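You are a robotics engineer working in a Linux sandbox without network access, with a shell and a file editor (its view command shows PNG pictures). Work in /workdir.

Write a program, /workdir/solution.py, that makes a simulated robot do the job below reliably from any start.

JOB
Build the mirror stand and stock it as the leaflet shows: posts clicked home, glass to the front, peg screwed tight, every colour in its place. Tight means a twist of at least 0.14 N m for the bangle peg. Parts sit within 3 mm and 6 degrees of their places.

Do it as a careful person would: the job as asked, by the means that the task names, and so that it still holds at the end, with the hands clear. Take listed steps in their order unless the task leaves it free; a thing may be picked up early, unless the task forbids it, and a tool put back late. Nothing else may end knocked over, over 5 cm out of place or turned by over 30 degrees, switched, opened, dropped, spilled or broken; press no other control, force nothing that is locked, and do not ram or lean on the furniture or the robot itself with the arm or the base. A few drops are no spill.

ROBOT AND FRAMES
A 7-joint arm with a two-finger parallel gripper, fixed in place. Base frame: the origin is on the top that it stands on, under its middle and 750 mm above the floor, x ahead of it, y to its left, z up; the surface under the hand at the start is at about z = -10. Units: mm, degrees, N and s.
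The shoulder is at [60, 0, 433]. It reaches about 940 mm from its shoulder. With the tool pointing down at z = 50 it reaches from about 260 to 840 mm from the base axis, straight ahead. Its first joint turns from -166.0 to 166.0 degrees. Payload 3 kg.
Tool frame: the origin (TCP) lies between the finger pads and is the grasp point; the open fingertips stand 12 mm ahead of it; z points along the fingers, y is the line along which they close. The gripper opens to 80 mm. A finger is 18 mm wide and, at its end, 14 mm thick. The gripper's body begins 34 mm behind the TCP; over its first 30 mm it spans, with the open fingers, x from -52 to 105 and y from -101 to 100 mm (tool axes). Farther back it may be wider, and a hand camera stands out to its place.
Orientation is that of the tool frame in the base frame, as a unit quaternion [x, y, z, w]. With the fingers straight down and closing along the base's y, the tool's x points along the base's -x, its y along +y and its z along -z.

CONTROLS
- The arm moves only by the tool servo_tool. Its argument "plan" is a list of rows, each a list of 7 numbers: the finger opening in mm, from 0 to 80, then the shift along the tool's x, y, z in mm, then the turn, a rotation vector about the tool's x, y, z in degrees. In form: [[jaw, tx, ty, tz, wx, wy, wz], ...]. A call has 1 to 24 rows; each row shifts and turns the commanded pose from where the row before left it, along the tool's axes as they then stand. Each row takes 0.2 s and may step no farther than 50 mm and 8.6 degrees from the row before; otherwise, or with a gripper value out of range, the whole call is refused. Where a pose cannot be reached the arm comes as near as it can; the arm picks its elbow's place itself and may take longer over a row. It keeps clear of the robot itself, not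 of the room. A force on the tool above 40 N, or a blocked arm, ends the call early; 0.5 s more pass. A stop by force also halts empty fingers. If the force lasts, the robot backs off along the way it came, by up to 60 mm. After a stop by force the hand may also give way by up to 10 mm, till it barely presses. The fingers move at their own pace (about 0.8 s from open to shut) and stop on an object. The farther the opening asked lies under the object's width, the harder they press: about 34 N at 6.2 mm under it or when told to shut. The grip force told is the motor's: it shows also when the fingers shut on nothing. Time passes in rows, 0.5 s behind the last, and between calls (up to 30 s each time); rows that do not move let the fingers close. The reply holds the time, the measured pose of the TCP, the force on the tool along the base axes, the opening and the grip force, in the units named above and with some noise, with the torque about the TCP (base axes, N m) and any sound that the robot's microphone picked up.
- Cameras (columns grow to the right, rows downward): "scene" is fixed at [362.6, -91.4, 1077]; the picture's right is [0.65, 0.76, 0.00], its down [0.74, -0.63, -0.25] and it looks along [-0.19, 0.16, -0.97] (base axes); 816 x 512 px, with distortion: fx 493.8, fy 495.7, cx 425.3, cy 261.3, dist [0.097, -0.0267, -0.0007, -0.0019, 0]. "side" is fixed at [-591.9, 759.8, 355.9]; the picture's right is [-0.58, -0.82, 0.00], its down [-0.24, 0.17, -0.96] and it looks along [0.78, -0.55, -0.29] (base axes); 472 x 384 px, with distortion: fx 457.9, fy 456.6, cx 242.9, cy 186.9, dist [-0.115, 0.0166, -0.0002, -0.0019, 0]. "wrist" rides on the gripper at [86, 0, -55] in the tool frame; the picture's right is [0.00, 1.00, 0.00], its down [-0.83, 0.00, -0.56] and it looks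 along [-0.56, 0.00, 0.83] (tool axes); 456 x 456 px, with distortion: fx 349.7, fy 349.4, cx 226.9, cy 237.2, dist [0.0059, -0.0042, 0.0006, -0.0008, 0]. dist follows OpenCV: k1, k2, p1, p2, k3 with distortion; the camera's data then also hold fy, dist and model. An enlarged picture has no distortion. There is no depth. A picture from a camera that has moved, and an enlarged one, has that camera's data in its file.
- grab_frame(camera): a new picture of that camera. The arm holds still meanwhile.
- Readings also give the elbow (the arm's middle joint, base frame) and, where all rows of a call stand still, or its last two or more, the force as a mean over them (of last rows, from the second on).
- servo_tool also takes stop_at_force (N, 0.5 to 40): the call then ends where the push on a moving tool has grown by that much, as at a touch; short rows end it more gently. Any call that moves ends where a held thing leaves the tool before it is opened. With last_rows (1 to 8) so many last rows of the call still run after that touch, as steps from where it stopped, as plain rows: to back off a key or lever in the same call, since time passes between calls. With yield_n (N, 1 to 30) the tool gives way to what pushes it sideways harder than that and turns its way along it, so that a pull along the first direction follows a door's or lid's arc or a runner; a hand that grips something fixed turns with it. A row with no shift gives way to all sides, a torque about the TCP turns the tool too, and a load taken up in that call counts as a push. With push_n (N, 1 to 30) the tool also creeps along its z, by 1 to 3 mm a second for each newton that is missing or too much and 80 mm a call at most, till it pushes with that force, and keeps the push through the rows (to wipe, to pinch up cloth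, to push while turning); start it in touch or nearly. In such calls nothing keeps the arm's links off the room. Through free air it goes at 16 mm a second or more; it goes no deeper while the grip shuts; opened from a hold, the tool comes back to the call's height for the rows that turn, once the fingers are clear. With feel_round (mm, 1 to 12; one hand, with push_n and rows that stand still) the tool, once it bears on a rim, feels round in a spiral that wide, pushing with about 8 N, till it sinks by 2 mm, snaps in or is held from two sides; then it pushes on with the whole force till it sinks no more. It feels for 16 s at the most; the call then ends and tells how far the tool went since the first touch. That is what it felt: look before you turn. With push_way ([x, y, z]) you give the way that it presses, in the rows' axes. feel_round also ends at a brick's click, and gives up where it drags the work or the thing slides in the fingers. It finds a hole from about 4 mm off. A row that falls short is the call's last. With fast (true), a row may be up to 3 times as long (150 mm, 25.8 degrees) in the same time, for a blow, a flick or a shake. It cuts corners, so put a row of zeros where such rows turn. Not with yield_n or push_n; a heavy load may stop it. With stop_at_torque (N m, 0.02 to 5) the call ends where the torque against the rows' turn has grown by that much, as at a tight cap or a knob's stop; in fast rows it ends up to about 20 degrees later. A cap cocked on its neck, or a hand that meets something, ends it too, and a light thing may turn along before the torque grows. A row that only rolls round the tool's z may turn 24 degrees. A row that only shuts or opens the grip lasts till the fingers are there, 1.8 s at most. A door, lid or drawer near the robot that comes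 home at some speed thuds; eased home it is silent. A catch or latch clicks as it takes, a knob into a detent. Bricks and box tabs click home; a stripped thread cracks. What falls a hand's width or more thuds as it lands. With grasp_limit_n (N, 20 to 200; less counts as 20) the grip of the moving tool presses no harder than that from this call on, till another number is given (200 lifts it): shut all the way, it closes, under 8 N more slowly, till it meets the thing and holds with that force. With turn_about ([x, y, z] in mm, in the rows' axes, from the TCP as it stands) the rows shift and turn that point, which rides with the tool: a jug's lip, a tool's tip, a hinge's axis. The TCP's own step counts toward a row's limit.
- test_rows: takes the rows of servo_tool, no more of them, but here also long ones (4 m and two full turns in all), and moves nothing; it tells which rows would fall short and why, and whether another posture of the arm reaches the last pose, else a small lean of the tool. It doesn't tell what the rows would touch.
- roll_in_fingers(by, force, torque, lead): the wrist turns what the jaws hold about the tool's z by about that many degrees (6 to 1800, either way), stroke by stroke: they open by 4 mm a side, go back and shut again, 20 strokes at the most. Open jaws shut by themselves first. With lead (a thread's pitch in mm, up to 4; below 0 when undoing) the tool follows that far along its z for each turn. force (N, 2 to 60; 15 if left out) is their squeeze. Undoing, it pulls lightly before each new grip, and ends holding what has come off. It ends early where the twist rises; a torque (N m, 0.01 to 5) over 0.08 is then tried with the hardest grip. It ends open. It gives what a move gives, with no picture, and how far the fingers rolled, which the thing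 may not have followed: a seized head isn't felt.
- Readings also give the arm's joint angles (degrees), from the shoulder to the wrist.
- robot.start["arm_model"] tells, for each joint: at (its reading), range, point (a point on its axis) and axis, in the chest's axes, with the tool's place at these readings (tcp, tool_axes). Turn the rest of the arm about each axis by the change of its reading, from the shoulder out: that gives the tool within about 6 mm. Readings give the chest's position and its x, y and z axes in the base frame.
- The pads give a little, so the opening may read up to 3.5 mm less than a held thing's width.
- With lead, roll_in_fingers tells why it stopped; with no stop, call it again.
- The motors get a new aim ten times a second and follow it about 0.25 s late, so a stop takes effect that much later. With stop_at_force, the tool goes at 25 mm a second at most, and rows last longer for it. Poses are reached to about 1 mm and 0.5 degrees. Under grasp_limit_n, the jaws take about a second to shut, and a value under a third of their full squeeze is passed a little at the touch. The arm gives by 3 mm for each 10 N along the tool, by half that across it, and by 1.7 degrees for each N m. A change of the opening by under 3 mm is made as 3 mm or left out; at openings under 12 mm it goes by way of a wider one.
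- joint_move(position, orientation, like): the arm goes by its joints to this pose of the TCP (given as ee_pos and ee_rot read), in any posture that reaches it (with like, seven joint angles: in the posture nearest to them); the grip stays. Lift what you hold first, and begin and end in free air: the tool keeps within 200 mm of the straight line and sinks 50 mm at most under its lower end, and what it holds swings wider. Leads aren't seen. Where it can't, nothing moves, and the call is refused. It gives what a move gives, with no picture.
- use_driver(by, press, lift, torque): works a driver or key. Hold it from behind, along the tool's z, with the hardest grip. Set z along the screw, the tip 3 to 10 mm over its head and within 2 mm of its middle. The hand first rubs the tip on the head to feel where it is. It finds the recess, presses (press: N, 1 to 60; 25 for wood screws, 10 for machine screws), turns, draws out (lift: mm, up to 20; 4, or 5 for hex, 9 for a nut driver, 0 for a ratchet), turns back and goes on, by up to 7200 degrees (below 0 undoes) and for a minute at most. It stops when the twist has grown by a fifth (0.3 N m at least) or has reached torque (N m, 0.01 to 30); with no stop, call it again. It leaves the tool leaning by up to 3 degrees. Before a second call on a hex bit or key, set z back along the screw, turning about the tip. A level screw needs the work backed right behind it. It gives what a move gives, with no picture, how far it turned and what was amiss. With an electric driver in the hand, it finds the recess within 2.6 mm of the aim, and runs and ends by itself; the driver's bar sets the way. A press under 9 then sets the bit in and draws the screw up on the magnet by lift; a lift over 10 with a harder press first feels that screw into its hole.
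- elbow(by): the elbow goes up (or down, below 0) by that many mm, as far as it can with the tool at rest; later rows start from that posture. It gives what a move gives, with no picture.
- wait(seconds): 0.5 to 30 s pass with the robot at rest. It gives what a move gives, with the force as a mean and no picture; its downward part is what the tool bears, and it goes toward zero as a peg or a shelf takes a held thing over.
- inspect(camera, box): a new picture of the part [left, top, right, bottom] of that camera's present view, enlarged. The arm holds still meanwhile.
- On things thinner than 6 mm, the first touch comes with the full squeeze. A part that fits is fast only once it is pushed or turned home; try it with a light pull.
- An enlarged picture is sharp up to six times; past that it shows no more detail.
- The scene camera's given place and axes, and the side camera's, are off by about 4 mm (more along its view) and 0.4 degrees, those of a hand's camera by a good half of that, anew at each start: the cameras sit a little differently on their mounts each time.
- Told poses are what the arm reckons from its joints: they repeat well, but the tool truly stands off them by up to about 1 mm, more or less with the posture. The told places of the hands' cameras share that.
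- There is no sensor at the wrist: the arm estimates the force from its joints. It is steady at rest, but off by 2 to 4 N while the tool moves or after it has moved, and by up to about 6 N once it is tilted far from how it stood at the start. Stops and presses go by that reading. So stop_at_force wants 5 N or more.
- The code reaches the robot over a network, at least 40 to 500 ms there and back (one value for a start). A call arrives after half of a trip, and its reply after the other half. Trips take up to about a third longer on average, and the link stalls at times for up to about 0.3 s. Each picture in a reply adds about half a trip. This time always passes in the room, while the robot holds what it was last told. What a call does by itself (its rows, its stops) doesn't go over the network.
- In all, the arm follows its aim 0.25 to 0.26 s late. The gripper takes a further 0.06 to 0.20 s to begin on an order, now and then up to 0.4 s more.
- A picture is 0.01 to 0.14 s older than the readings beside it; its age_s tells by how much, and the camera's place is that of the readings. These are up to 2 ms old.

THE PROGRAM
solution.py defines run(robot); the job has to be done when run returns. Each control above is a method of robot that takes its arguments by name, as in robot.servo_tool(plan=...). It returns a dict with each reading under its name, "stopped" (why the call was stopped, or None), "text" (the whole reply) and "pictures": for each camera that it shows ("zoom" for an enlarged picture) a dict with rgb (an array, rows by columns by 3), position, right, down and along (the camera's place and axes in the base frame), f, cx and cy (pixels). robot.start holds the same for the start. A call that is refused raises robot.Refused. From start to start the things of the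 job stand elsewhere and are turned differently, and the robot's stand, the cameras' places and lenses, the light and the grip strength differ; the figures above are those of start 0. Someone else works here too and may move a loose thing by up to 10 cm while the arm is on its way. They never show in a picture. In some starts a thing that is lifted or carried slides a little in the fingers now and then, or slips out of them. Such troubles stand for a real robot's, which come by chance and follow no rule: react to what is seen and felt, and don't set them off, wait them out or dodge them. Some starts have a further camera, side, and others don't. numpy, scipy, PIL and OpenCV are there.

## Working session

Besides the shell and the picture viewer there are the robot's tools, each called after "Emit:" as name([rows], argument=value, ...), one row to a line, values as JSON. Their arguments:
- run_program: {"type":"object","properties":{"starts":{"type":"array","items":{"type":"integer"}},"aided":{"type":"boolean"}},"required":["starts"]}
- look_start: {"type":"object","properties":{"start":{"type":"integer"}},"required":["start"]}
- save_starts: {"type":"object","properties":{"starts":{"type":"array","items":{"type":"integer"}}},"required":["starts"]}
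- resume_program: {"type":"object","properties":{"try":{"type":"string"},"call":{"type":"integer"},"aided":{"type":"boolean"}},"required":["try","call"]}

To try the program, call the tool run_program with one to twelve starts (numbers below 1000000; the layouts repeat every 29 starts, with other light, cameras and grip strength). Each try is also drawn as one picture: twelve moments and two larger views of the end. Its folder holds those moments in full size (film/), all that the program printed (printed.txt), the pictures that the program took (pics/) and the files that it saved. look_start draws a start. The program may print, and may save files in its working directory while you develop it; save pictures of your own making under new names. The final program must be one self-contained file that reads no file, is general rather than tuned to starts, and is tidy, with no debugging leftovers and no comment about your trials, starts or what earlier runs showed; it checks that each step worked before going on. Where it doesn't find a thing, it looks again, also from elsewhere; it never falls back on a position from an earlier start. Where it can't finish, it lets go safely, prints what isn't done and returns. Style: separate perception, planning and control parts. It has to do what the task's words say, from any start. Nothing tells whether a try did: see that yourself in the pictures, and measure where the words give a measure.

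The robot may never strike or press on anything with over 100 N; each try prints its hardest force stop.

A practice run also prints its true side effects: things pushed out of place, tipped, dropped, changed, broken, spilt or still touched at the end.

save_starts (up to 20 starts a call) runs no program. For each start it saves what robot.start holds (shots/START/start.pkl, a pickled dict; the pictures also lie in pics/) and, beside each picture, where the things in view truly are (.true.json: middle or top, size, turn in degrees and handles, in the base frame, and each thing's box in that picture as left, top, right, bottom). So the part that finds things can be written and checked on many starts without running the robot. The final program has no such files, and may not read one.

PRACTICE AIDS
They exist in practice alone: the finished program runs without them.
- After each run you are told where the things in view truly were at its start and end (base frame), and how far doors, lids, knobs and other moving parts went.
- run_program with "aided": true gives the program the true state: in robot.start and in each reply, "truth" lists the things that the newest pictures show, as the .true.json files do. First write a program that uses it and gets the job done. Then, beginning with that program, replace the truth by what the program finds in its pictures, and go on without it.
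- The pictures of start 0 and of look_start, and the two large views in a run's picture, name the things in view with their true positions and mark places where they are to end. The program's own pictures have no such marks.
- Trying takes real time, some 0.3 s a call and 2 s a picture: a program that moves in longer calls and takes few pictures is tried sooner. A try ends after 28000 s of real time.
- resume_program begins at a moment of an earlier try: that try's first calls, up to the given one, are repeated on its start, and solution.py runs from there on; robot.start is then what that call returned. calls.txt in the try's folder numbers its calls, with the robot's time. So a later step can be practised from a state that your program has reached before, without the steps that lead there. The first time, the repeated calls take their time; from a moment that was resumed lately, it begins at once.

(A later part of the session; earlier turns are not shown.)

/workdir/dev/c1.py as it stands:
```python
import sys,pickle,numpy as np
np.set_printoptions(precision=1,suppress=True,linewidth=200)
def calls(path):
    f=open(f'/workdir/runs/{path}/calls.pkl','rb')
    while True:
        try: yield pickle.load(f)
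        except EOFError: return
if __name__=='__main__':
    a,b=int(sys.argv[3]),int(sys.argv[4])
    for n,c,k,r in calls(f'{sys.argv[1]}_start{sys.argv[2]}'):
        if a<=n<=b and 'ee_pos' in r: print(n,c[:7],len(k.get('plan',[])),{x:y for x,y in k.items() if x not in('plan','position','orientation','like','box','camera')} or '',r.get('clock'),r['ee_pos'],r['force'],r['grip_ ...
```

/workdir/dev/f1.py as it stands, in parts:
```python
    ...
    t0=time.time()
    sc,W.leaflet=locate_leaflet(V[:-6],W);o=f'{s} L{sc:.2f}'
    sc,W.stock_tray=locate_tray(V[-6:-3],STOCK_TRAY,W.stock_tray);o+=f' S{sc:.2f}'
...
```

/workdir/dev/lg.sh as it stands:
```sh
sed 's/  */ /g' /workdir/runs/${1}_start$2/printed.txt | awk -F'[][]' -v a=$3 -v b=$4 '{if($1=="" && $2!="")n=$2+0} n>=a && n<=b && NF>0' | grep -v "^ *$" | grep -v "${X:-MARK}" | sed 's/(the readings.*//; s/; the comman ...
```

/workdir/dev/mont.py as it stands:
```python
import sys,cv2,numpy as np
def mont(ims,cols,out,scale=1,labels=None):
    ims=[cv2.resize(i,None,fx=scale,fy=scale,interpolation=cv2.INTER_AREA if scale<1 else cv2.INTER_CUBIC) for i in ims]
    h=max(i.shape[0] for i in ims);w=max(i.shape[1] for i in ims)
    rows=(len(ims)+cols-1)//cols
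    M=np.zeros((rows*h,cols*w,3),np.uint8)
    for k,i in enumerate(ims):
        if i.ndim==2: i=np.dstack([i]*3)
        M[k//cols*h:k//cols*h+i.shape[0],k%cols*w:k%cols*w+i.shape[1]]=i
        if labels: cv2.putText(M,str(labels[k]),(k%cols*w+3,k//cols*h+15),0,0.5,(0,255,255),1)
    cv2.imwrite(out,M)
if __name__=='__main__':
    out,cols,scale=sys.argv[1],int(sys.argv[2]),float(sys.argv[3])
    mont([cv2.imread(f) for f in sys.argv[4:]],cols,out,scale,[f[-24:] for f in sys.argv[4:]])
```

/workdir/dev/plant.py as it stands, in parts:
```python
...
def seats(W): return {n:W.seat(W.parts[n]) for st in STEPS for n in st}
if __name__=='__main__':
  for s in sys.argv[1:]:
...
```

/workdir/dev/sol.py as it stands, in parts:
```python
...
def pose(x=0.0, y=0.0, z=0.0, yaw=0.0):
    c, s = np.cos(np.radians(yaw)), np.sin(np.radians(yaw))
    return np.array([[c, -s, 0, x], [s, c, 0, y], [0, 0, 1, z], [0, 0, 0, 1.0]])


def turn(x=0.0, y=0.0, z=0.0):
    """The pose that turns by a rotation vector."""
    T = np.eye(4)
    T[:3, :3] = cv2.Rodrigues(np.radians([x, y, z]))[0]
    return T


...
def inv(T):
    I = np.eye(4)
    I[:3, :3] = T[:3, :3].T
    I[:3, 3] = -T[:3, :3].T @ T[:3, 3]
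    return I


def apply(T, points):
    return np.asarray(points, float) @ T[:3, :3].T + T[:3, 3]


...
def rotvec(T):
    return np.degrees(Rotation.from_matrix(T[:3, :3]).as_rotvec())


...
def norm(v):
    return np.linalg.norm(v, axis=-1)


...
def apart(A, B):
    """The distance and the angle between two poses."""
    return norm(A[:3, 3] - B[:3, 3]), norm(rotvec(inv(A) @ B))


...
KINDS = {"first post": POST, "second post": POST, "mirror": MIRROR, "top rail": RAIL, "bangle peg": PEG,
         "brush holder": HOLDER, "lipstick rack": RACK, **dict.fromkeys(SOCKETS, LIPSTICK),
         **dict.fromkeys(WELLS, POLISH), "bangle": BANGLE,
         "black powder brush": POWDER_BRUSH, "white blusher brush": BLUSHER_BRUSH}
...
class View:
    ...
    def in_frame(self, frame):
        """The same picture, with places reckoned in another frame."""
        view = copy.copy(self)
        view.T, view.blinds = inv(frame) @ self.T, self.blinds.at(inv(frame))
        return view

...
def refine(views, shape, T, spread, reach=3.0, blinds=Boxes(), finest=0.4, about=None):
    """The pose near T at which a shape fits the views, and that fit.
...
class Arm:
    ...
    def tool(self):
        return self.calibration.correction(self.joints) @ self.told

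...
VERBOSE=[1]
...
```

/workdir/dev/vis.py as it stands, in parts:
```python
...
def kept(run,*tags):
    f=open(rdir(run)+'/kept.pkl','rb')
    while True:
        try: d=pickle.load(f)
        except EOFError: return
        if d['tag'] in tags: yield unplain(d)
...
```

```bash
cd /workdir/dev && bash lg.sh 038 0 140 182 | cut -c1-200; python3 c1.py 038 0 160 182 j | cut -c1-200
```

```text
[141] above [-0.29 -0.26 15.4 ] [-0.11 -0.22 0.13] [ 0.2 -0.3 0.9]
[142] sink False [-0.64 -0.03 4.58] [-0.3 -1.7 0.8]
[143] sink False [-1.04 0.27 2.78] [-0.5 -2.2 0.4]
[144] TRUE SLIDE grooved post [ 1.37 0.44 -3.21]
[144] < servo_tool {'heard': 'snap'} 
[144] pressed [-0.34 0.55 -2.83] [ 0.2 -1.3 0.9] snap
[147] board 0.84 [ 0.01 -0.02 -0. ] -0.01
[148] check second post 0.8 0.78 [-0. -0.3 -0.06] [-0.37 -0.2 -0.69]
[148] placed second post True 0.32 0.81
[148] == mirror 0.09 0.06 lean 0.0 [ 15. -0. 105.] h 0.0 [ 89. 29.62 -0.35 139.08 0. 10.9 -29.31] [ 44.7 17.93 -0. 162.71 0. -0.64 -83.75]
[152] check mirror 0.87 0.81 [ 0.34 -0.17 0.01] [-0.06 0.11 -0.09]
[158] at grasp False [ 0.22 0.12 -0.61] [ 0.1 0.22 -0.04]
[159] grip 6.1 6 34.4 [-0.24 -0.04 2.05]
[163] board 0.82 [0.18 0.09 0. ] 0.16
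[164] held 0.55 [ 0.34 0.04 -4.4 ] [3.83 7.99 0.37]
Setback: the mirror cannot be put there as it is held
[168] held 0.57 [-9.47 0.01 -0.14] [-0.09 1.11 0.02]
[170] TRUE SLIDE mirror [2.62 0.82 0.41]
[171] held 0.59 [-3.8 0.06 -0.5 ] [ 0.64 -2.12 -0.37]
[174] held 0.67 [ 0.59 -0.07 0.08] [ 0.21 0.42 -0.19]
[175] TRUE SLIDE mirror [ 4.43 -0.29 -0.11]
[175] offset [0.34 3.06 7.46] [ 0.36 -0.35 -0.08]
[176] < servo_tool {} stopped in row 1: the force on the tool passed its limit at 44 N 
[176] offset [ 0.25 0.43 -0.16] [-0.28 -0.12 -0.13]
[177] offset [ 0.51 3.4 10.85] [ 0.21 -0.52 0.21]
[177] above [ 0.5 3.39 45.85] [ 0.53 0.08 -0.27] [ 0.6 1.1 26.6]
[178] sink True [ 1.03 3.03 45.95] [-0.8 -0.9 2.9]
[179] offset [0.64 2.84 5.94] [ 0.04 -0.42 -0.16]
[180] offset [0.64 2.44 7.85] [ 0.21 -0.39 -0.71]
[181] < servo_tool {} stopped in row 1: the force on the tool passed its limit at 61 N 
[181] offset [ 1.11 -0.88 0.11] [-0.2 0.25 0.53]
[181] above [ 1.54 2.31 45.85] [0.14 0.04 0.16] [0.9 0.9 3.3]
[182] sink True [ 1.33 2.74 46.15] [ 0.4 -0.1 -0.2]
160 servo_t 5  307.7 [71.5, 472.3, 150.9] [-0.1, -0.3, -2.4] 5.8 [114.3  22.9 -21.5 140.6  24.5  19.4 -46.9]  
162 servo_t 14  312.2 [303.3, 240.6, 261.0] [0.1, -0.3, -1.3] 5.8 [ 87.8 -22.8 -50.2 164.6 -31.3  34.8 -62.1]  
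165 servo_t 3  317.7 [303.5, 240.8, 261.1] [0.2, -0.4, -1.3] 5.8 [ 87.8 -22.7 -50.2 164.6 -31.2  34.8 -62.1]  
167 servo_t 14  322.2 [70.3, 475.5, 148.8] [-0.1, 0.1, 6.4] 5.8 [107.3  22.7 -14.3 140.4  45.2  16.7 -67.5]  
170 servo_t 7  327.9 [76.0, 466.1, 146.8] [-0.3, 0.3, 9.5] 5.8 [106.5  22.2 -13.6 141.7  50.3  15.7 -72.9]  
173 servo_t 7  334.1 [77.6, 462.2, 144.1] [-2.1, 0.0, 7.6] 5.8 [108.2  22.5 -15.7 141.8  47.8  17.2 -70.3]  
175 servo_t 1  336.5 [77.4, 465.7, 141.6] [-2.8, 2.8, 24.1] 5.8 [106.9  23.2 -14.2 141.1  49.9  16.4 -71.2]  
176 servo_t 1  337.9 [77.6, 465.7, 140.1] [0.0, -0.1, 0.6] 5.8 [106.   23.4 -13.5 141.   50.1  16.4 -71.8] stopped in row 1: the force on the tool passed its limit at 44 N (the  
177 servo_t 1  339.2 [77.7, 465.4, 140.0] [0.6, 1.1, 26.6] 5.8 [105.7  23.4 -13.1 141.   50.   16.3 -72.1]  
178 servo_t 17 {'stop_at_force': 12.0} 341.3 [78.1, 465.7, 140.1] [-0.8, -0.9, 2.9] 5.8 [105.2  23.3 -12.8 141.   49.7  16.2 -72.1] stopped in row 5: the force on the tool changed by as much as was as
179 servo_t 1  342.5 [77.7, 465.5, 140.1] [-1.2, 0.6, 17.0] 5.8 [105.1  23.3 -12.6 141.1  49.4  16.2 -72.8]  
180 servo_t 1  343.8 [77.7, 465.1, 140.0] [-0.3, 4.2, 33.1] 5.8 [105.   23.3 -12.5 141.1  49.3  16.  -72.4]  
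181 servo_t 1  345.1 [78.8, 464.2, 140.0] [0.9, 0.9, 3.3] 5.8 [105.1  23.1 -12.8 141.2  48.6  16.3 -71.4] stopped in row 1: the force on the tool passed its limit at 61 N (the  
182 servo_t 17 {'stop_at_force': 12.0} 347.1 [78.4, 465.4, 140.3] [0.4, -0.1, -0.2] 5.8 [104.7  23.2 -12.4 141.1  48.3  16.1 -71.2] stopped in row 5: the force on the tool changed by as much as was as
```

```bash
cd /workdir/dev && cat ov.py; cat vis.py; sed -n '/^def fit_closely/,$p' parts/30_view.py
```

```text
import sys
from vis import *
S=float(__import__('os').environ.get('S',.9));ns=list(map(int,sys.argv[2:]));ims=[];lab=[]
for d in kept(sys.argv[1],'check','held','seat'):
    if d['n'] in ns:
        sh=d['shape'] if d['tag']=='seat' else KINDS[d['name']].shape
        v=d['view'];F=v.tool if d['tag']=='held' else np.eye(4)
        v.rgb=255*(v.rgb/255)**.8
        im=draw(v,[(sh,F@d['T'])],S);i0=draw(v,[(sh,F@d['T0'])],S)
        m=(i0[...,1].astype(int)-i0[...,0]>120)&(i0[...,2]<90);im[m]=(0,0,255)
        ims.append(im);lab.append(f"{d['tag']} {d['n']}")
mont(ims,min(4,len(ims)),'/tmp/a.png',1,lab)
from sol import *
from mont import mont
import pickle,json,glob
def load_pic(path):
    d=json.load(open(path[:-4]+'.json'));d['rgb']=cv2.imread(path)[...,::-1];return d
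def draw(view,items,s=1,trust=None):
    im=cv2.resize(np.ascontiguousarray(view.rgb[...,::-1]).astype(np.uint8),None,fx=s,fy=s,interpolation=cv2.INTER_CUBIC)
    for shape,T in items:
        rows=shape.visible(apply(inv(T),view.eye))
        for u,v in (view.project(apply(T,rows[:,:3]))+.5)*s-.5:
            if abs(u)<5000 and abs(v)<5000: cv2.circle(im,(int(u*16),int(v*16)),12,(0,255,0),-1,cv2.LINE_AA,4)
    return im
def ortho(view,T,x0,x1,y0,y1,res,grid=10):
    xs=np.arange(x0,x1,res);ys=np.arange(y1,y0,-res);X,Y=np.meshgrid(xs,ys)
    im=sample(view.rgb,view.project(apply(T,np.dstack([X,Y,0*X]))))[...,::-1]
    im=np.ascontiguousarray(255*(im/255)**.75).astype(np.uint8)
    if grid:
      o=im.copy()
      for g in np.arange(np.ceil(x0/grid)*grid,x1,grid):
        u=int(round((g-x0)/res));cv2.line(o,(u,0),(u,9999),(0,255,0),1)
      for g in np.arange(np.ceil(y0/grid)*grid,y1,grid):
        u=int(round((y1-g)/res));cv2.line(o,(0,u),(9999,u),(0,255,0),1)
      im=cv2.addWeighted(im,.75,o,.25,0)
      for g in np.arange(np.ceil(x0/grid)*grid,x1,grid): cv2.putText(im,'%g'%g,(int((g-x0)/res)+1,10),0,.33,(0,255,255))
      for g in np.arange(np.ceil(y0/grid)*grid,y1,grid): cv2.putText(im,'%g'%g,(0,int((y1-g)/res)-1),0,.33,(0,255,255))
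    return im
def revive(d,mount=None):
    v=View.__new__(View);v.__dict__.update(d);v.blinds=Boxes();v._edge_maps={}
    if mount is not None: v.T=v.told@mount
    return v
def unplain(o):
    if isinstance(o,list): return [unplain(x) for x in o]
    if not isinstance(o,dict): return o
    if '_b' in o: return Boxes(o['T'],o['half'])
    if '_s' in o: return Shape(Edges(np.pad(o['rows'],((0,0),(0,14-o['rows'].shape[1])))),unplain(o['boxes']))
    if '_v' in o:
        t=o['told'];v=View(dict(right=t[:3,0],down=t[:3,1],along=t[:3,2],position=t[:3,3],f=o['f'],cx=o['centre'][0],cy=o['centre'][1],rgb=cv2.imdecode(o['png'],1)))
        v.T=o['T'];v.tool=o.get('tool');v.joints=o.get('joints');v.blinds=unplain(o['blinds']);return v
    if '_w' in o:
        W=World();W.__dict__.update(o['f'])
        for k,v in o['p'].items(): W.parts[k].__dict__.update(v)
        return W
    return {k:unplain(v) for k,v in o.items()}
def rdir(run):
    r,_,s=str(run).partition('.')
    return glob.glob(f'/workdir/runs/{int(r):03d}_start{s or "*"}')[0]
def kept(run,*tags):
    f=open(rdir(run)+'/kept.pkl','rb')
    while True:
        try: d=pickle.load(f)
        except EOFError: return
        if d['tag'] in tags: yield unplain(d)
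def calls(run):
    f=open(rdir(run)+'/calls.pkl','rb')
    while True:
        try: yield pickle.load(f)
        except EOFError: return
def fit_closely(view, part, blinds, seat=None):
    """A part's pose in a close view, or None if it does not show.

    A part that stands free may be off sideways, and one in a seat may sit too high.
    """
    shape = part.kind.shape
    if seat is None:
        yaws = np.arange(-5, 6) * 70 / max(level_reach(shape, part.T), 28)
        guesses = [T for _, T in sweep([view], shape, spun(part.T, yaws, shape.heart), 6, 1.2, blinds)[:4]]
        spread = (1.5, 1.5, 0.3, 0.2, 0.2, 2)
    else:
        guesses = [raised(part.T, dz) for dz in np.arange(3, min(seat.entry, 30) + 1, 3)]
        spread = (0.4, 0.4, 1.5, 1, 1, 1.5)
    fits = [refine([view], shape, T, spread, 3.0, blinds, 0.35, part.T[:3, 3]) for T in [part.T] + guesses]
    T, fit = max(fits, key=lambda item: item[1].score - apart(item[0], part.T)[0] / 100)
    colour = colour_scores([view], shape, part.colour, T, blinds=blinds)[0]
    log('check', part.name, fit.score, colour, T[:3, 3] - part.T[:3, 3], rotvec(T @ inv(part.T)))
    keep('check', view=view, name=part.name, T=T, T0=part.T, blinds=blinds)
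    return T if fit.score > 0.52 - 0.16 * ramp(colour, 0.1, 0.5) else None


def fit_board(views, world, blinds, about, radius=15.0, angle=3.0):
    """The board's pose and how well it shows there; it is light and may have slid on the table."""
    shape = world.assembly()
    best, fit = refine(views, shape, world.board, (0.8, 0.8, 0, 0, 0, 0.2), 2.5, blinds, about=about)
    score, step = fit.score, 2 + radius / 30
    guesses = sweep(views, shape, spun(world.board, np.arange(-angle, angle + 0.1, step / 2.5)), radius, step, blinds, 200)
    for _, guess in guesses[:3]:
        slid_to, fit = refine(views, shape, guess, (3, 3, 0, 0, 0, 1), 1.5 * step, blinds, about=about)
        if fit.score > score + 0.06:
            best, score = slid_to, fit.score - 0.05
    return best, score
```

```bash
cd /workdir/dev && python3 ov.py 38.0 164 168 171 174
```

```text
(no output)
```

View /tmp/a.png

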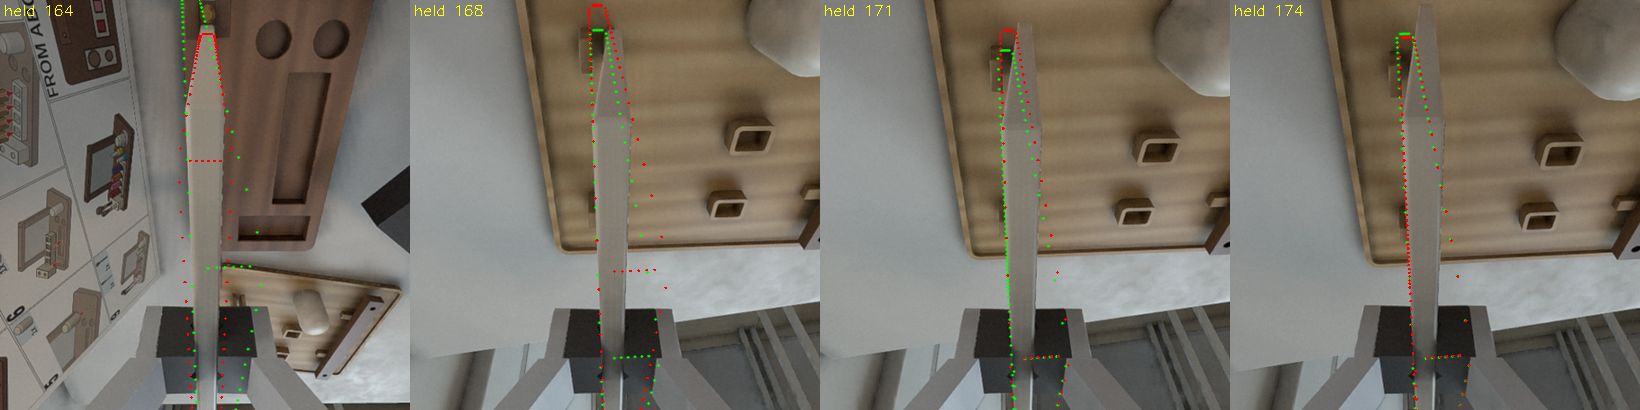

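```bash
cd /workdir/dev && sed -n '/^class Fit/,/^def colour_scores/p' parts/30_view.py | head -150; sed -n '/^def fit_in_hand/,/^def fit_closely/p' parts/30_view.py
```

```text
class Fit:
    """Adjusts the numbers x till the shapes' edges lie on the pictures' edges.

    scene(x) lists (view, shape, the shape's pose in that camera); spread is how
    far each number is expected to lie from zero, reach how far off an edge may be.
    """

    def __init__(self, scene, spread, reach=4.0, blinds=Boxes(), finest=0.4):
        spread = np.asarray(spread, float)
        self.x = np.zeros(len(spread))
        tolerance = reach / 2
        while True:
            self.traces = [Trace(*item, 2.5 * tolerance, blinds) for item in scene(self.x)]
            self._settle(scene, spread, tolerance)
            if tolerance <= finest:
                break
            tolerance = max(finest, tolerance * 0.6)
        trust = [t.match(m, finest)[1] for t, m in zip(self.traces, self._moved(scene, self.x))]
        self.trust, self.weight = np.concatenate(trust), np.concatenate([t.weight for t in self.traces])
        self.evidence = self.trust @ self.weight
        self.score = self.evidence / (self.weight.sum() + 1)

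    @property
    def strict_score(self):
        """A score that also wants edges in each direction and along the shape's whole length."""
        members = np.hstack([t.groups for t in self.traces])[:, None] == np.arange(3)[:, None]
        weakest = ((members @ (self.trust * self.weight) + 0.7) / (members @ self.weight + 1)).min(1)
        return np.mean([self.score, *np.minimum(weakest, self.score)])

    def _moved(self, scene, x):
        return [t.moved(item[2]) for t, item in zip(self.traces, scene(x))]

    def _settle(self, scene, spread, tolerance):
        scale = np.concatenate([t.scale for t in self.traces])
        length = np.concatenate([t.length for t in self.traces])
        noise = np.hypot(1.0, scale * tolerance)
        h = 0.01
        J = np.column_stack([np.concatenate(self._moved(scene, self.x + d)) / h for d in np.eye(len(spread)) * h])
        for _ in range(4):
            matches = [t.match(m, tolerance) for t, m in zip(self.traces, self._moved(scene, self.x))]
            way, trust = (np.concatenate(part) for part in zip(*matches))
            JW = J.T * (trust * length / noise ** 2)
            self.covariance = np.linalg.inv(JW @ J + np.diag(spread ** -2.0))
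            self.x = self.x + self.covariance @ (JW @ way - self.x / spread ** 2)


def refine(views, shape, T, spread, reach=3.0, blinds=Boxes(), finest=0.4, about=None):
    """The pose near T at which a shape fits the views, and that fit.

    spread gives the expected error along the base axes and about them, at a point or the shape's middle.
    """
    middle = pose(*(apply(T, shape.edges.points.mean(0)) if about is None else about))
    local, cameras = inv(middle) @ T, [inv(view.T) @ middle for view in views]

    def scene(x):
        moved = twist(x) @ local
        return [(view, shape, camera @ moved) for view, camera in zip(views, cameras)]

    fit = Fit(scene, np.maximum(spread, 1e-3), reach, blinds, finest)
    return middle @ twist(fit.x) @ local, fit


def disc_grid(radius, step):
    line = np.arange(-(radius // step), radius // step + 1) * step
    grid = np.array([(x, y, 0.0) for x in line for y in line])
    return grid[norm(grid) <= radius]


def colour_scores(views, shape, own, T, shifts=np.zeros((1, 3)), blinds=Boxes(), spots=None):
def fit_in_hand(view, kind, held):
    """A held part's pose in the tool's frame and how well it shows there.

    It may have slid between the pads, a little or far, and a rounded one may have cocked.
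    """
    pads = turn(x=-90)  # the frame in which the pads are level
    views = [view.in_frame(view.tool @ pads)]
    T = inv(pads) @ held
    best, fit = refine(views, kind.shape, T, (0.7, 0.5, 0.3, 0.4, 0.4, 0.7), 3.0, about=(0, 0, 0))
    score, evidence = fit.score, fit.evidence
    for swing, cock, radius, step in ((24, 0, 15, 1.5), (8, 20, 6, 2), (60, 0, 39, 3)):
        turns = itertools.product(np.arange(-cock, cock + 1, step), np.arange(-swing, swing + 1, step))
        for _, guess in sweep(views, kind.shape, [turn(x=a) @ pose(yaw=b) @ T for a, b in turns], radius, step)[:3]:
            slid_to, fit = refine(views, kind.shape, guess, (2, 2, 0.3, 0.4 + cock / 12, 0.4, 2), 3.0, about=(0, 0, 0))
            doubt = 0.04 + min(sum(apart(slid_to @ inv(T), pose())) / 200, 0.15)
            if fit.score - doubt > score and fit.evidence > evidence:
                best, score = slid_to, fit.score - doubt
        if score > 0.6:
            break
    return pads @ best, score


def fit_closely(view, part, blinds, seat=None):
```

```bash
cd /workdir/dev && cat data.py; sed -n '/^class Kind/,/^class Part/p' parts/20_kit.py
```

```text
from vis import *
S26=[0,2,4,5,7,13,20,22,25,28,35]
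def tpose(t,kind):
    c=t['centre'];lying=t['tilt']>30
    if not lying: return pose(*c,t['yaw'])@pose(z=-kind.height/2)
    y=t['yaw']-(90 if 'brush' in t['name'] else 0)
    return pose(*c,y)@turn(y=t['tilt'])@pose(z=-kind.height/2)
def survey(run):
    d=next(kept(run,'survey'));W=d['world'];tr={}
    for t in next(kept(run,'truth'))['all']:
        n=t['name']
        if 'post' in n: n='first post' if apply(inv(W.parts_tray),t['centre'])[0]>-30 else 'second post'
        tr[n]=tpose(t,KINDS[n])
    return d['views'],W,tr
def crop(v,items,c,r,size=300):
    uv=v.project(c);h=r*v.f/norm(c-v.eye);s=size/(2*h)
    im=cv2.warpAffine(np.ascontiguousarray(255*(v.rgb[...,::-1]/255)**.8).astype(np.uint8),np.array([[s,0,size/2-uv[0]*s],[0,s,size/2-uv[1]*s]]),(size,size),flags=cv2.INTER_CUBIC)
    for (shape,T),col in zip(items,((0,255,0),(0,0,255))):
        for u in (v.project(apply(T,shape.visible(apply(inv(T),v.eye))[:,:3]))-uv)*s+size/2:
            if abs(u).max()<3000: cv2.circle(im,(int(u[0]*16),int(u[1]*16)),12,col,-1,cv2.LINE_AA,4)
    return im
class Kind:
    """A sort of loose part.  Its frame lies in the middle of its foot as it stands in place.

    It looks the same after a turn by symmetry (0: round), comes to rest in one of the attitudes
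    on a level top, and sits as deep as stand in its holder on the tray.
    """

    def __init__(self, shape, height, symmetry, attitudes, ways_to_hold, stand=0.0):
        self.shape, self.height, self.stand = shape, height, stand
        self.attitudes = [raised(A, -shape.edges.at(A).points[:, 2].min(initial=0)) for A in attitudes]
        clear = box_clearance(PALM, [grasp.T for grasp in ways_to_hold], shape.boxes) > 1.5
        self.grasps = list(itertools.compress(ways_to_hold, clear))
        self.round = symmetry == 0
        self.turns = range(0, 360, symmetry or 15)
        self.middle = np.array([0, 0, height / 2])
        spins = np.array([pose(yaw=a) for a in self.turns])
        for grasp in self.grasps:  # grasps that the symmetry makes alike share a family
            grasp.family = min(T.tobytes() for T in np.rint(100 * spins @ grasp.T + 0.01).astype(int))

    def aligned(self, T, like):
        """Of the poses that look the same as T, the one nearest to another."""
        D = inv(T) @ like
        yaw = np.degrees(np.arctan2(D[1, 0] - D[0, 1], D[0, 0] + D[1, 1]))
        return T @ pose(yaw=yaw if self.round else yaw - wrap(yaw, self.turns.step))

    def misfit(self, T, wanted):
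        """How far a part's middle is from where it is wanted, and by what angle it is off."""
        middle = pose(*self.middle)
        return apart(T @ middle, self.aligned(wanted, T) @ middle)


UPRIGHT, ON_SIDE, ON_BACK = pose(), turn(y=90), turn(x=90)
HALVES, CROSSWISE, QUARTERS, ALL_ROUND = (0, 180), (90, 270), (0, 90, 180, 270), range(0, 360, 15)
LEANS = (0, 7, 14, 22, 30, 40, 50)

POST = Kind(post_shape(), PIN_TOP, 180, (ON_SIDE, ON_BACK), grasps([(0, 0, 122, 0)], HALVES, LEANS, 22)
            + grasps([(0, 0, 122, 3)], CROSSWISE, LEANS, 22), POST_STAND_HEIGHT)
MIRROR = Kind(mirror_shape(), 124, 360, (),
              grasps([(x, 0, z, abs(x - 15) / 10 + (z - 102) / 30) for x in (0, -15, 15, 30) for z in (102, 113)],
                     HALVES, (0, 10, 20, 25, 30, 35), 6), MIRROR_STAND_HEIGHT)
RAIL = Kind(rail_shape(), 12, 180, (UPRIGHT, ON_BACK),
            grasps([(x, 0, z, abs(x - 25) / 15 + (z - 6) / 10) for x in (0, -25, 25, -70, 70) for z in (6, 10.5)],
                   HALVES, LEANS + (56,), 22))
PEG = Kind(peg_shape(), 52, 0, (UPRIGHT, ON_SIDE), grasps([(0, 0, 30, 0)], ALL_ROUND, (0, 35, 40, 45, 50), 39)
           + grasps([(0, 0, 24, -2)], ALL_ROUND, (70, 90, 110), 39)
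           + sum((grasps([(0, 0, 26, 3)], ALL_ROUND, (0,), 52, roll) for roll in (-90, 90)), []))
HOLDER = Kind(holder_shape(), 45, 180, (UPRIGHT, ON_SIDE, ON_BACK),
              grasps([(x, 0, z, abs(x) / 15 + (z - 36) / 10) for x in (0, -15, 15, -30, 30) for z in (36, 44)],
                     CROSSWISE, LEANS + (60,), 36))
RACK = Kind(rack_shape(), 28, 180, (UPRIGHT, ON_BACK),
            grasps([(x, 0, z, abs(x) / 20 + (z - 22) / 10) for x in (0, -20, 20, -40, 40, -58, 58) for z in (22, 28)],
                   HALVES, LEANS, 36)
            + [grasp for x, wall in ((0, 13.4), (-33, 13.4), (33, 13.4), (-63.65, 8.7), (63.65, 8.7))
               for z, leans in ((22, (0,)), (28, (0, 5)), (30.5, (0, 8, 14)))
               for grasp in grasps([(0, x, z, abs(x) / 20 + (z - 22) / 3)], CROSSWISE, leans, wall)])
LIPSTICK = Kind(lipstick_shape(), 72, 90, (UPRIGHT, ON_SIDE),
                grasps([(0, 0, 62, 0), (0, 0, 68, 0.3)], QUARTERS, LEANS, 19))
POLISH = Kind(polish_shape(), 66, 0, (UPRIGHT, ON_SIDE),
              grasps([(0, 0, 57, 0)], ALL_ROUND, (0, 45), 14) + grasps([(0, 0, 57, 2)], ALL_ROUND, (11, 20, 32), 14))
BANGLE = Kind(bangle_shape(), 16, 0, (UPRIGHT,), grasps([(0, 0, 12, 0), (0, 0, 15, 0.4)], ALL_ROUND, (0, 15, 30, 45), 60))
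BY_HANDLE = (grasps([(0, 0, z, abs(z - 75) / 30) for z in (80, 65, 50)], ALL_ROUND, (45,), 13)
             + grasps([(0, 0, z, abs(z - 75) / 30 - 2) for z in range(45, 81, 7)], ALL_ROUND, (90,), 13)
             + grasps([(0, 0, 70, 0.2)], ALL_ROUND, (110, 130), 13)
             + [grasp for lean in (90, 110, 130)  # the thin end lies so low that only the fingertips get at it
                for grasp in grasps([(0, 0, z, -z / 30) for z in (10, 20, 35)], ALL_ROUND, (lean,), 11, depth=lean / 10 - 2)])
POWDER_BRUSH = Kind(brush_shape(16), 123, 0, (turn(y=84.5),),
                    grasps([(0, 0, 111, 0)], ALL_ROUND, (0, 60, 90), 30) + BY_HANDLE, BRUSH_STAND_HEIGHT)
BLUSHER_BRUSH = Kind(brush_shape(11), 123, 0, (turn(y=87),),
                     grasps([(0, 0, 111, 0)], ALL_ROUND, (0, 60, 90), 20) + BY_HANDLE, BRUSH_STAND_HEIGHT)

for way in MIRROR.grasps:  # the camera should see past the mirror's end, down to its lower corner
    way.cost += 4 * (abs((way.T @ CAMERA)[0, 3]) < 90)
for way in POST.grasps + LIPSTICK.grasps + POLISH.grasps + POWDER_BRUSH.grasps + BLUSHER_BRUSH.grasps:
    way.cost += 4 * ramp(norm((way.T @ CAMERA)[:2, 3]), 55, 20)  # and it should see slim things from their side

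KINDS = {"first post": POST, "second post": POST, "mirror": MIRROR, "top rail": RAIL, "bangle peg": PEG,
         "brush holder": HOLDER, "lipstick rack": RACK, **dict.fromkeys(SOCKETS, LIPSTICK),
         **dict.fromkeys(WELLS, POLISH), "bangle": BANGLE,
         "black powder brush": POWDER_BRUSH, "white blusher brush": BLUSHER_BRUSH}


class Seat:
    """A place for a part: its pose there, how far above it starts to enter, and how far it may be left to sink."""

    def __init__(self, T, entry=0.0, sink=0.0, press=8.0, threaded=False):
        self.T, self.entry, self.sink, self.press, self.threaded = T, entry, sink, press, threaded
        self.final = False

    def on(self, board):
        seat = copy.copy(self)
        seat.T, seat.final = board @ self.T, True
        return seat


SEATS = {  # in the board's frame
    "first post": Seat(pose(*MORTISES[1], 0.5 - TENON), TENON, press=30),
    "second post": Seat(pose(*MORTISES[0], 0.5 - TENON), TENON, press=30),
    "mirror": Seat(pose(0, 55, 0.5), POST_TOP - TENON, press=12),
    "top rail": Seat(pose(0, 55, POST_TOP - TENON), PIN_TOP - POST_TOP, press=20),
    "bangle peg": Seat(pose(*STUD, STUD_COLLAR), STUD_HEIGHT - STUD_COLLAR, threaded=True),
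    "brush holder": Seat(pose(*HOLDER_POCKET, -POCKET_DEPTH), POCKET_DEPTH, 6),
    "lipstick rack": Seat(pose(*RACK_POCKET, -POCKET_DEPTH), POCKET_DEPTH, 9),
    **{name: Seat(pose(*RACK_POCKET) @ pose(x, 0, 28 - POCKET_DEPTH - SOCKET_DEPTH), SOCKET_DEPTH, 17)
       for name, x in SOCKETS.items()},
    **{name: Seat(pose(*xy, -POCKET_DEPTH), POCKET_DEPTH, 6) for name, xy in WELLS.items()},
    "bangle": Seat(pose(*STUD), 52, 12),
    **{name: Seat(pose(*HOLDER_POCKET) @ pose(0, y, 45 - POCKET_DEPTH - BRUSH_HOLE_DEPTH), BRUSH_HOLE_DEPTH, 26)
       for name, y in BRUSH_HOLES.items()}}
STEPS = (("first post", "second post"), ("mirror",), ("top rail",), ("bangle peg",), ("lipstick rack", "brush holder"),
         tuple(SOCKETS), ("yellow nail polish", "teal nail polish", "bangle"), tuple(BRUSH_HOLES))


class Part:
```

```bash
cd /workdir/dev && cat > h1.py <<'EOF'
from data import *
import sys,time
VERBOSE.clear()
def true_centre(d):
    name=d['name'].replace('first','grooved').replace('second','grooved');v=d['view']
    near=sorted([t for t in d['truth'] if t['name']==name],key=lambda t:norm(np.array(t['centre'])-v.tool[:3,3]))
    return near[0] if near else None
if __name__=='__main__':
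  for run in sys.argv[1:]:
    n=0
    for d in kept(run,'held'):
        k=KINDS[d['name']];v=d['view'];t=true_centre(d);n+=1
        if t is None: continue
        e=lambda T:apply(inv(v.tool),t['centre'])-apply(T,k.middle)
        tilt=lambda T:np.degrees(np.arccos(np.clip((v.tool@T)[2,2],-1,1)))
        ch=apart(d['T']@inv(d['T0']),pose())
        if norm(e(d['T']))>2.6 or abs(tilt(d['T'])-t['tilt'])>2 or ch[0]>3 or ch[1]>3:
            pads=turn(x=-90);sc=refine([v.in_frame(v.tool@pads)],k.shape,inv(pads)@d['T0'],(0.7,0.5,0.3,0.4,0.4,0.7),3.0,about=(0,0,0))[1].score
            print(run,d['n'],d['name'][:12],'e0',e(d['T0']).round(0),'e',e(d['T']).round(0),f"tilt {t['tilt']:.0f} {tilt(d['T0']):.0f} {tilt(d['T']):.0f}",rotvec(d['T']@inv(d['T0'])).round(0),f'{sc:.2f}')
    print(run,n)
EOF
python3 h1.py 30.0 30.13 30.20 30.36 32.0 32.20 32.36 32.42 38.0 38.4 38.19 38.20 38.25 38.28
```

```text
30.0 6
30.13 509 black powder e0 [-2. -9. -1.] e [-2. -9. -1.] tilt 11 0 0 [ 0. -0.  0.] 0.38
30.13 549 black powder e0 [-1. -9. -2.] e [-1. -9. -2.] tilt 12 0 1 [ 0. -0.  0.] 0.35
30.13 17
30.20 358 brush holder e0 [-16.   0. -10.] e [ 1.  1. -6.] tilt 43 1 32 [  0. -32.   0.] 0.42
30.20 362 brush holder e0 [ 1. -0. -5.] e [ 0. -0. -1.] tilt 11 0 8 [ 0. -8. -0.] 0.74
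30.20 367 brush holder e0 [ 0.  0. -2.] e [ 1.  0. -2.] tilt 3 0 0 [ 0. -1.  0.] 0.85
30.20 402 brush holder e0 [ 17.   0. -12.] e [8. 0. 7.] tilt 46 2 27 [-0. 25. -0.] 0.05
30.20 406 brush holder e0 [6. 0. 8.] e [6. 0. 8.] tilt 15 0 0 [-0.  0. -0.] 0.75
30.20 438 brush holder e0 [2. 1. 9.] e [ 0.  0. -1.] tilt 1 1 2 [-0.  1.  0.] 0.34
30.20 16
30.36 417 top rail e0 [ 0.  0. -1.] e [ 0.  0. -0.] tilt 179 0 0 [ 0.  0. -0.] 0.79
30.36 14
32.0 174 top rail e0 [ 0. -1.  3.] e [-0. -1.  3.] tilt 5 1 3 [-0.  2. -0.] 0.81
32.0 7
32.20 145 mirror e0 [ 1. -0. 18.] e [-0. -0. 18.] tilt 1 0 1 [0. 1. 0.] 0.55
32.20 337 lipstick rac e0 [1. 0. 5.] e [1. 0. 0.] tilt 0 0 1 [-0.  0. -0.] 0.38
32.20 534 yellow nail  e0 [-2.  1.  1.] e [ 1.  1. -3.] tilt 0 0 5 [-0. -5.  0.] 0.70
32.20 539 yellow nail  e0 [3. 1. 1.] e [ 1.  1. -1.] tilt 4 0 1 [ 0. -2. -0.] 0.53
32.20 579 yellow nail  e0 [ 1.  1. -2.] e [ 0.  1. -1.] tilt 7 2 1 [-0.  1.  0.] 0.76
32.20 583 yellow nail  e0 [ 1.  0. -2.] e [ 1.  0. -2.] tilt 7 0 0 [-0.  0.  0.] 0.76
32.20 21
32.36 134 first post e0 [ 1.  0. 14.] e [1. 0. 0.] tilt 0 0 0 [-0.  0.  0.] 0.67
32.36 543 orange lipst e0 [ 1. -0.  0.] e [ 3. -0. -2.] tilt 0 0 2 [0. 2. 0.] 0.76
32.36 607 yellow nail  e0 [ 0.  1. -1.] e [ 3.  1. -3.] tilt 0 0 4 [ 0. -4. -0.] 0.74
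32.36 611 yellow nail  e0 [ 2.  0. -3.] e [ 2.  0. -3.] tilt 4 0 0 [-0.  0.  0.] 0.80
32.36 651 yellow nail  e0 [ 3.  0. -3.] e [ 3.  1. -2.] tilt 6 0 0 [ 0.  1. -0.] 0.77
32.36 717 bangle e0 [ 0. -1.  7.] e [-1. -0.  1.] tilt 0 0 1 [-0.  0. -0.] 0.40
32.36 19
32.42 17
38.0 134 second post e0 [ 0. -1. 15.] e [-0. -1. -0.] tilt 1 0 1 [ 0.  1. -0.] 0.60
38.0 164 mirror e0 [ 1. -0. 17.] e [-6.  3. 20.] tilt 0 0 9 [4. 8. 0.] 0.49
38.0 168 mirror e0 [-4.  3. 19.] e [ 5.  3. 19.] tilt 7 0 1 [-0.  1.  0.] 0.50
38.0 171 mirror e0 [ 6.  3. 20.] e [11.  4. 21.] tilt 7 0 2 [ 1. -2. -0.] 0.59
38.0 174 mirror e0 [12.  3. 21.] e [11.  3. 20.] tilt 5 0 0 [ 0.  0. -0.] 0.67
38.0 207 mirror e0 [15.  4. 19.] e [19.  4. 19.] tilt 4 1 2 [ 1. -1. -0.] 0.51
38.0 8
38.4 18
38.19 467 purple lipst e0 [-1.  1.  3.] e [ 3.  1. -2.] tilt 4 0 3 [ 0. -3.  0.] 0.71
38.19 473 purple lipst e0 [ 3.  0. -2.] e [ 2.  0. -2.] tilt 1 0 0 [ 0. -0.  0.] 0.85
38.19 505 yellow nail  e0 [-0.  1. -1.] e [ 2.  1. -3.] tilt 1 1 3 [ 0. -3. -0.] 0.71
38.19 509 yellow nail  e0 [ 3.  1. -3.] e [ 3.  1. -3.] tilt 3 0 0 [-0. -0.  0.] 0.79
38.19 549 yellow nail  e0 [ 3.  1. -4.] e [ 2.  1. -1.] tilt 8 0 3 [ 0.  3. -0.] 0.71
38.19 553 yellow nail  e0 [ 1.  1. -1.] e [ 1.  1. -1.] tilt 5 0 1 [ 0. -0. -0.] 0.76
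38.19 708 black powder e0 [-0. -1.  1.] e [ 1. -0.  1.] tilt 4 0 4 [-0. -4.  1.] 0.75
38.19 22
38.20 603 orange lipst e0 [2. 0. 1.] e [ 2.  0. -2.] tilt 4 0 5 [ 0.  5. -0.] 0.71
38.20 615 orange lipst e0 [ 2.  1. -1.] e [ 2.  1. -1.] tilt 1 0 0 [ 0. -0.  0.] 0.88
38.20 682 yellow nail  e0 [-2.  1.  1.] e [ 2.  1. -2.] tilt 0 0 4 [-0. -4.  0.] 0.68
38.20 686 yellow nail  e0 [ 1.  1. -3.] e [ 1.  1. -3.] tilt 4 0 0 [-0. -0.  0.] 0.78
38.20 726 yellow nail  e0 [ 2.  1. -3.] e [ 1.  1. -3.] tilt 7 0 1 [ 0.  1. -0.] 0.74
38.20 787 yellow nail  e0 [ 2. -0. -4.] e [ 1. -0. -2.] tilt 12 0 8 [ 0.  8. -0.] 0.58
38.20 790 yellow nail  e0 [ 1.  0. -2.] e [ 1.  0. -2.] tilt 4 0 0 [-0.  0.  0.] 0.74
38.20 926 yellow nail  e0 [-2.  1.  1.] e [ 1.  1. -1.] tilt 0 0 6 [-0. -6.  0.] 0.70
38.20 930 yellow nail  e0 [ 0.  1. -1.] e [ 0.  1. -1.] tilt 6 0 0 [-0. -0.  0.] 0.72
38.20 970 yellow nail  e0 [ 1.  1. -1.] e [ 1.  1. -1.] tilt 8 0 0 [ 0.  0. -0.] 0.74
38.20 1031 yellow nail  e0 [ 1. -0. -1.] e [ 0.  0. -1.] tilt 9 0 1 [ 0.  1. -0.] 0.70
38.20 28
38.25 387 red lipstick e0 [ 2. -0.  0.] e [ 3. -0. -2.] tilt 0 0 1 [-0.  1. -0.] 0.74
38.25 17
38.28 17
```

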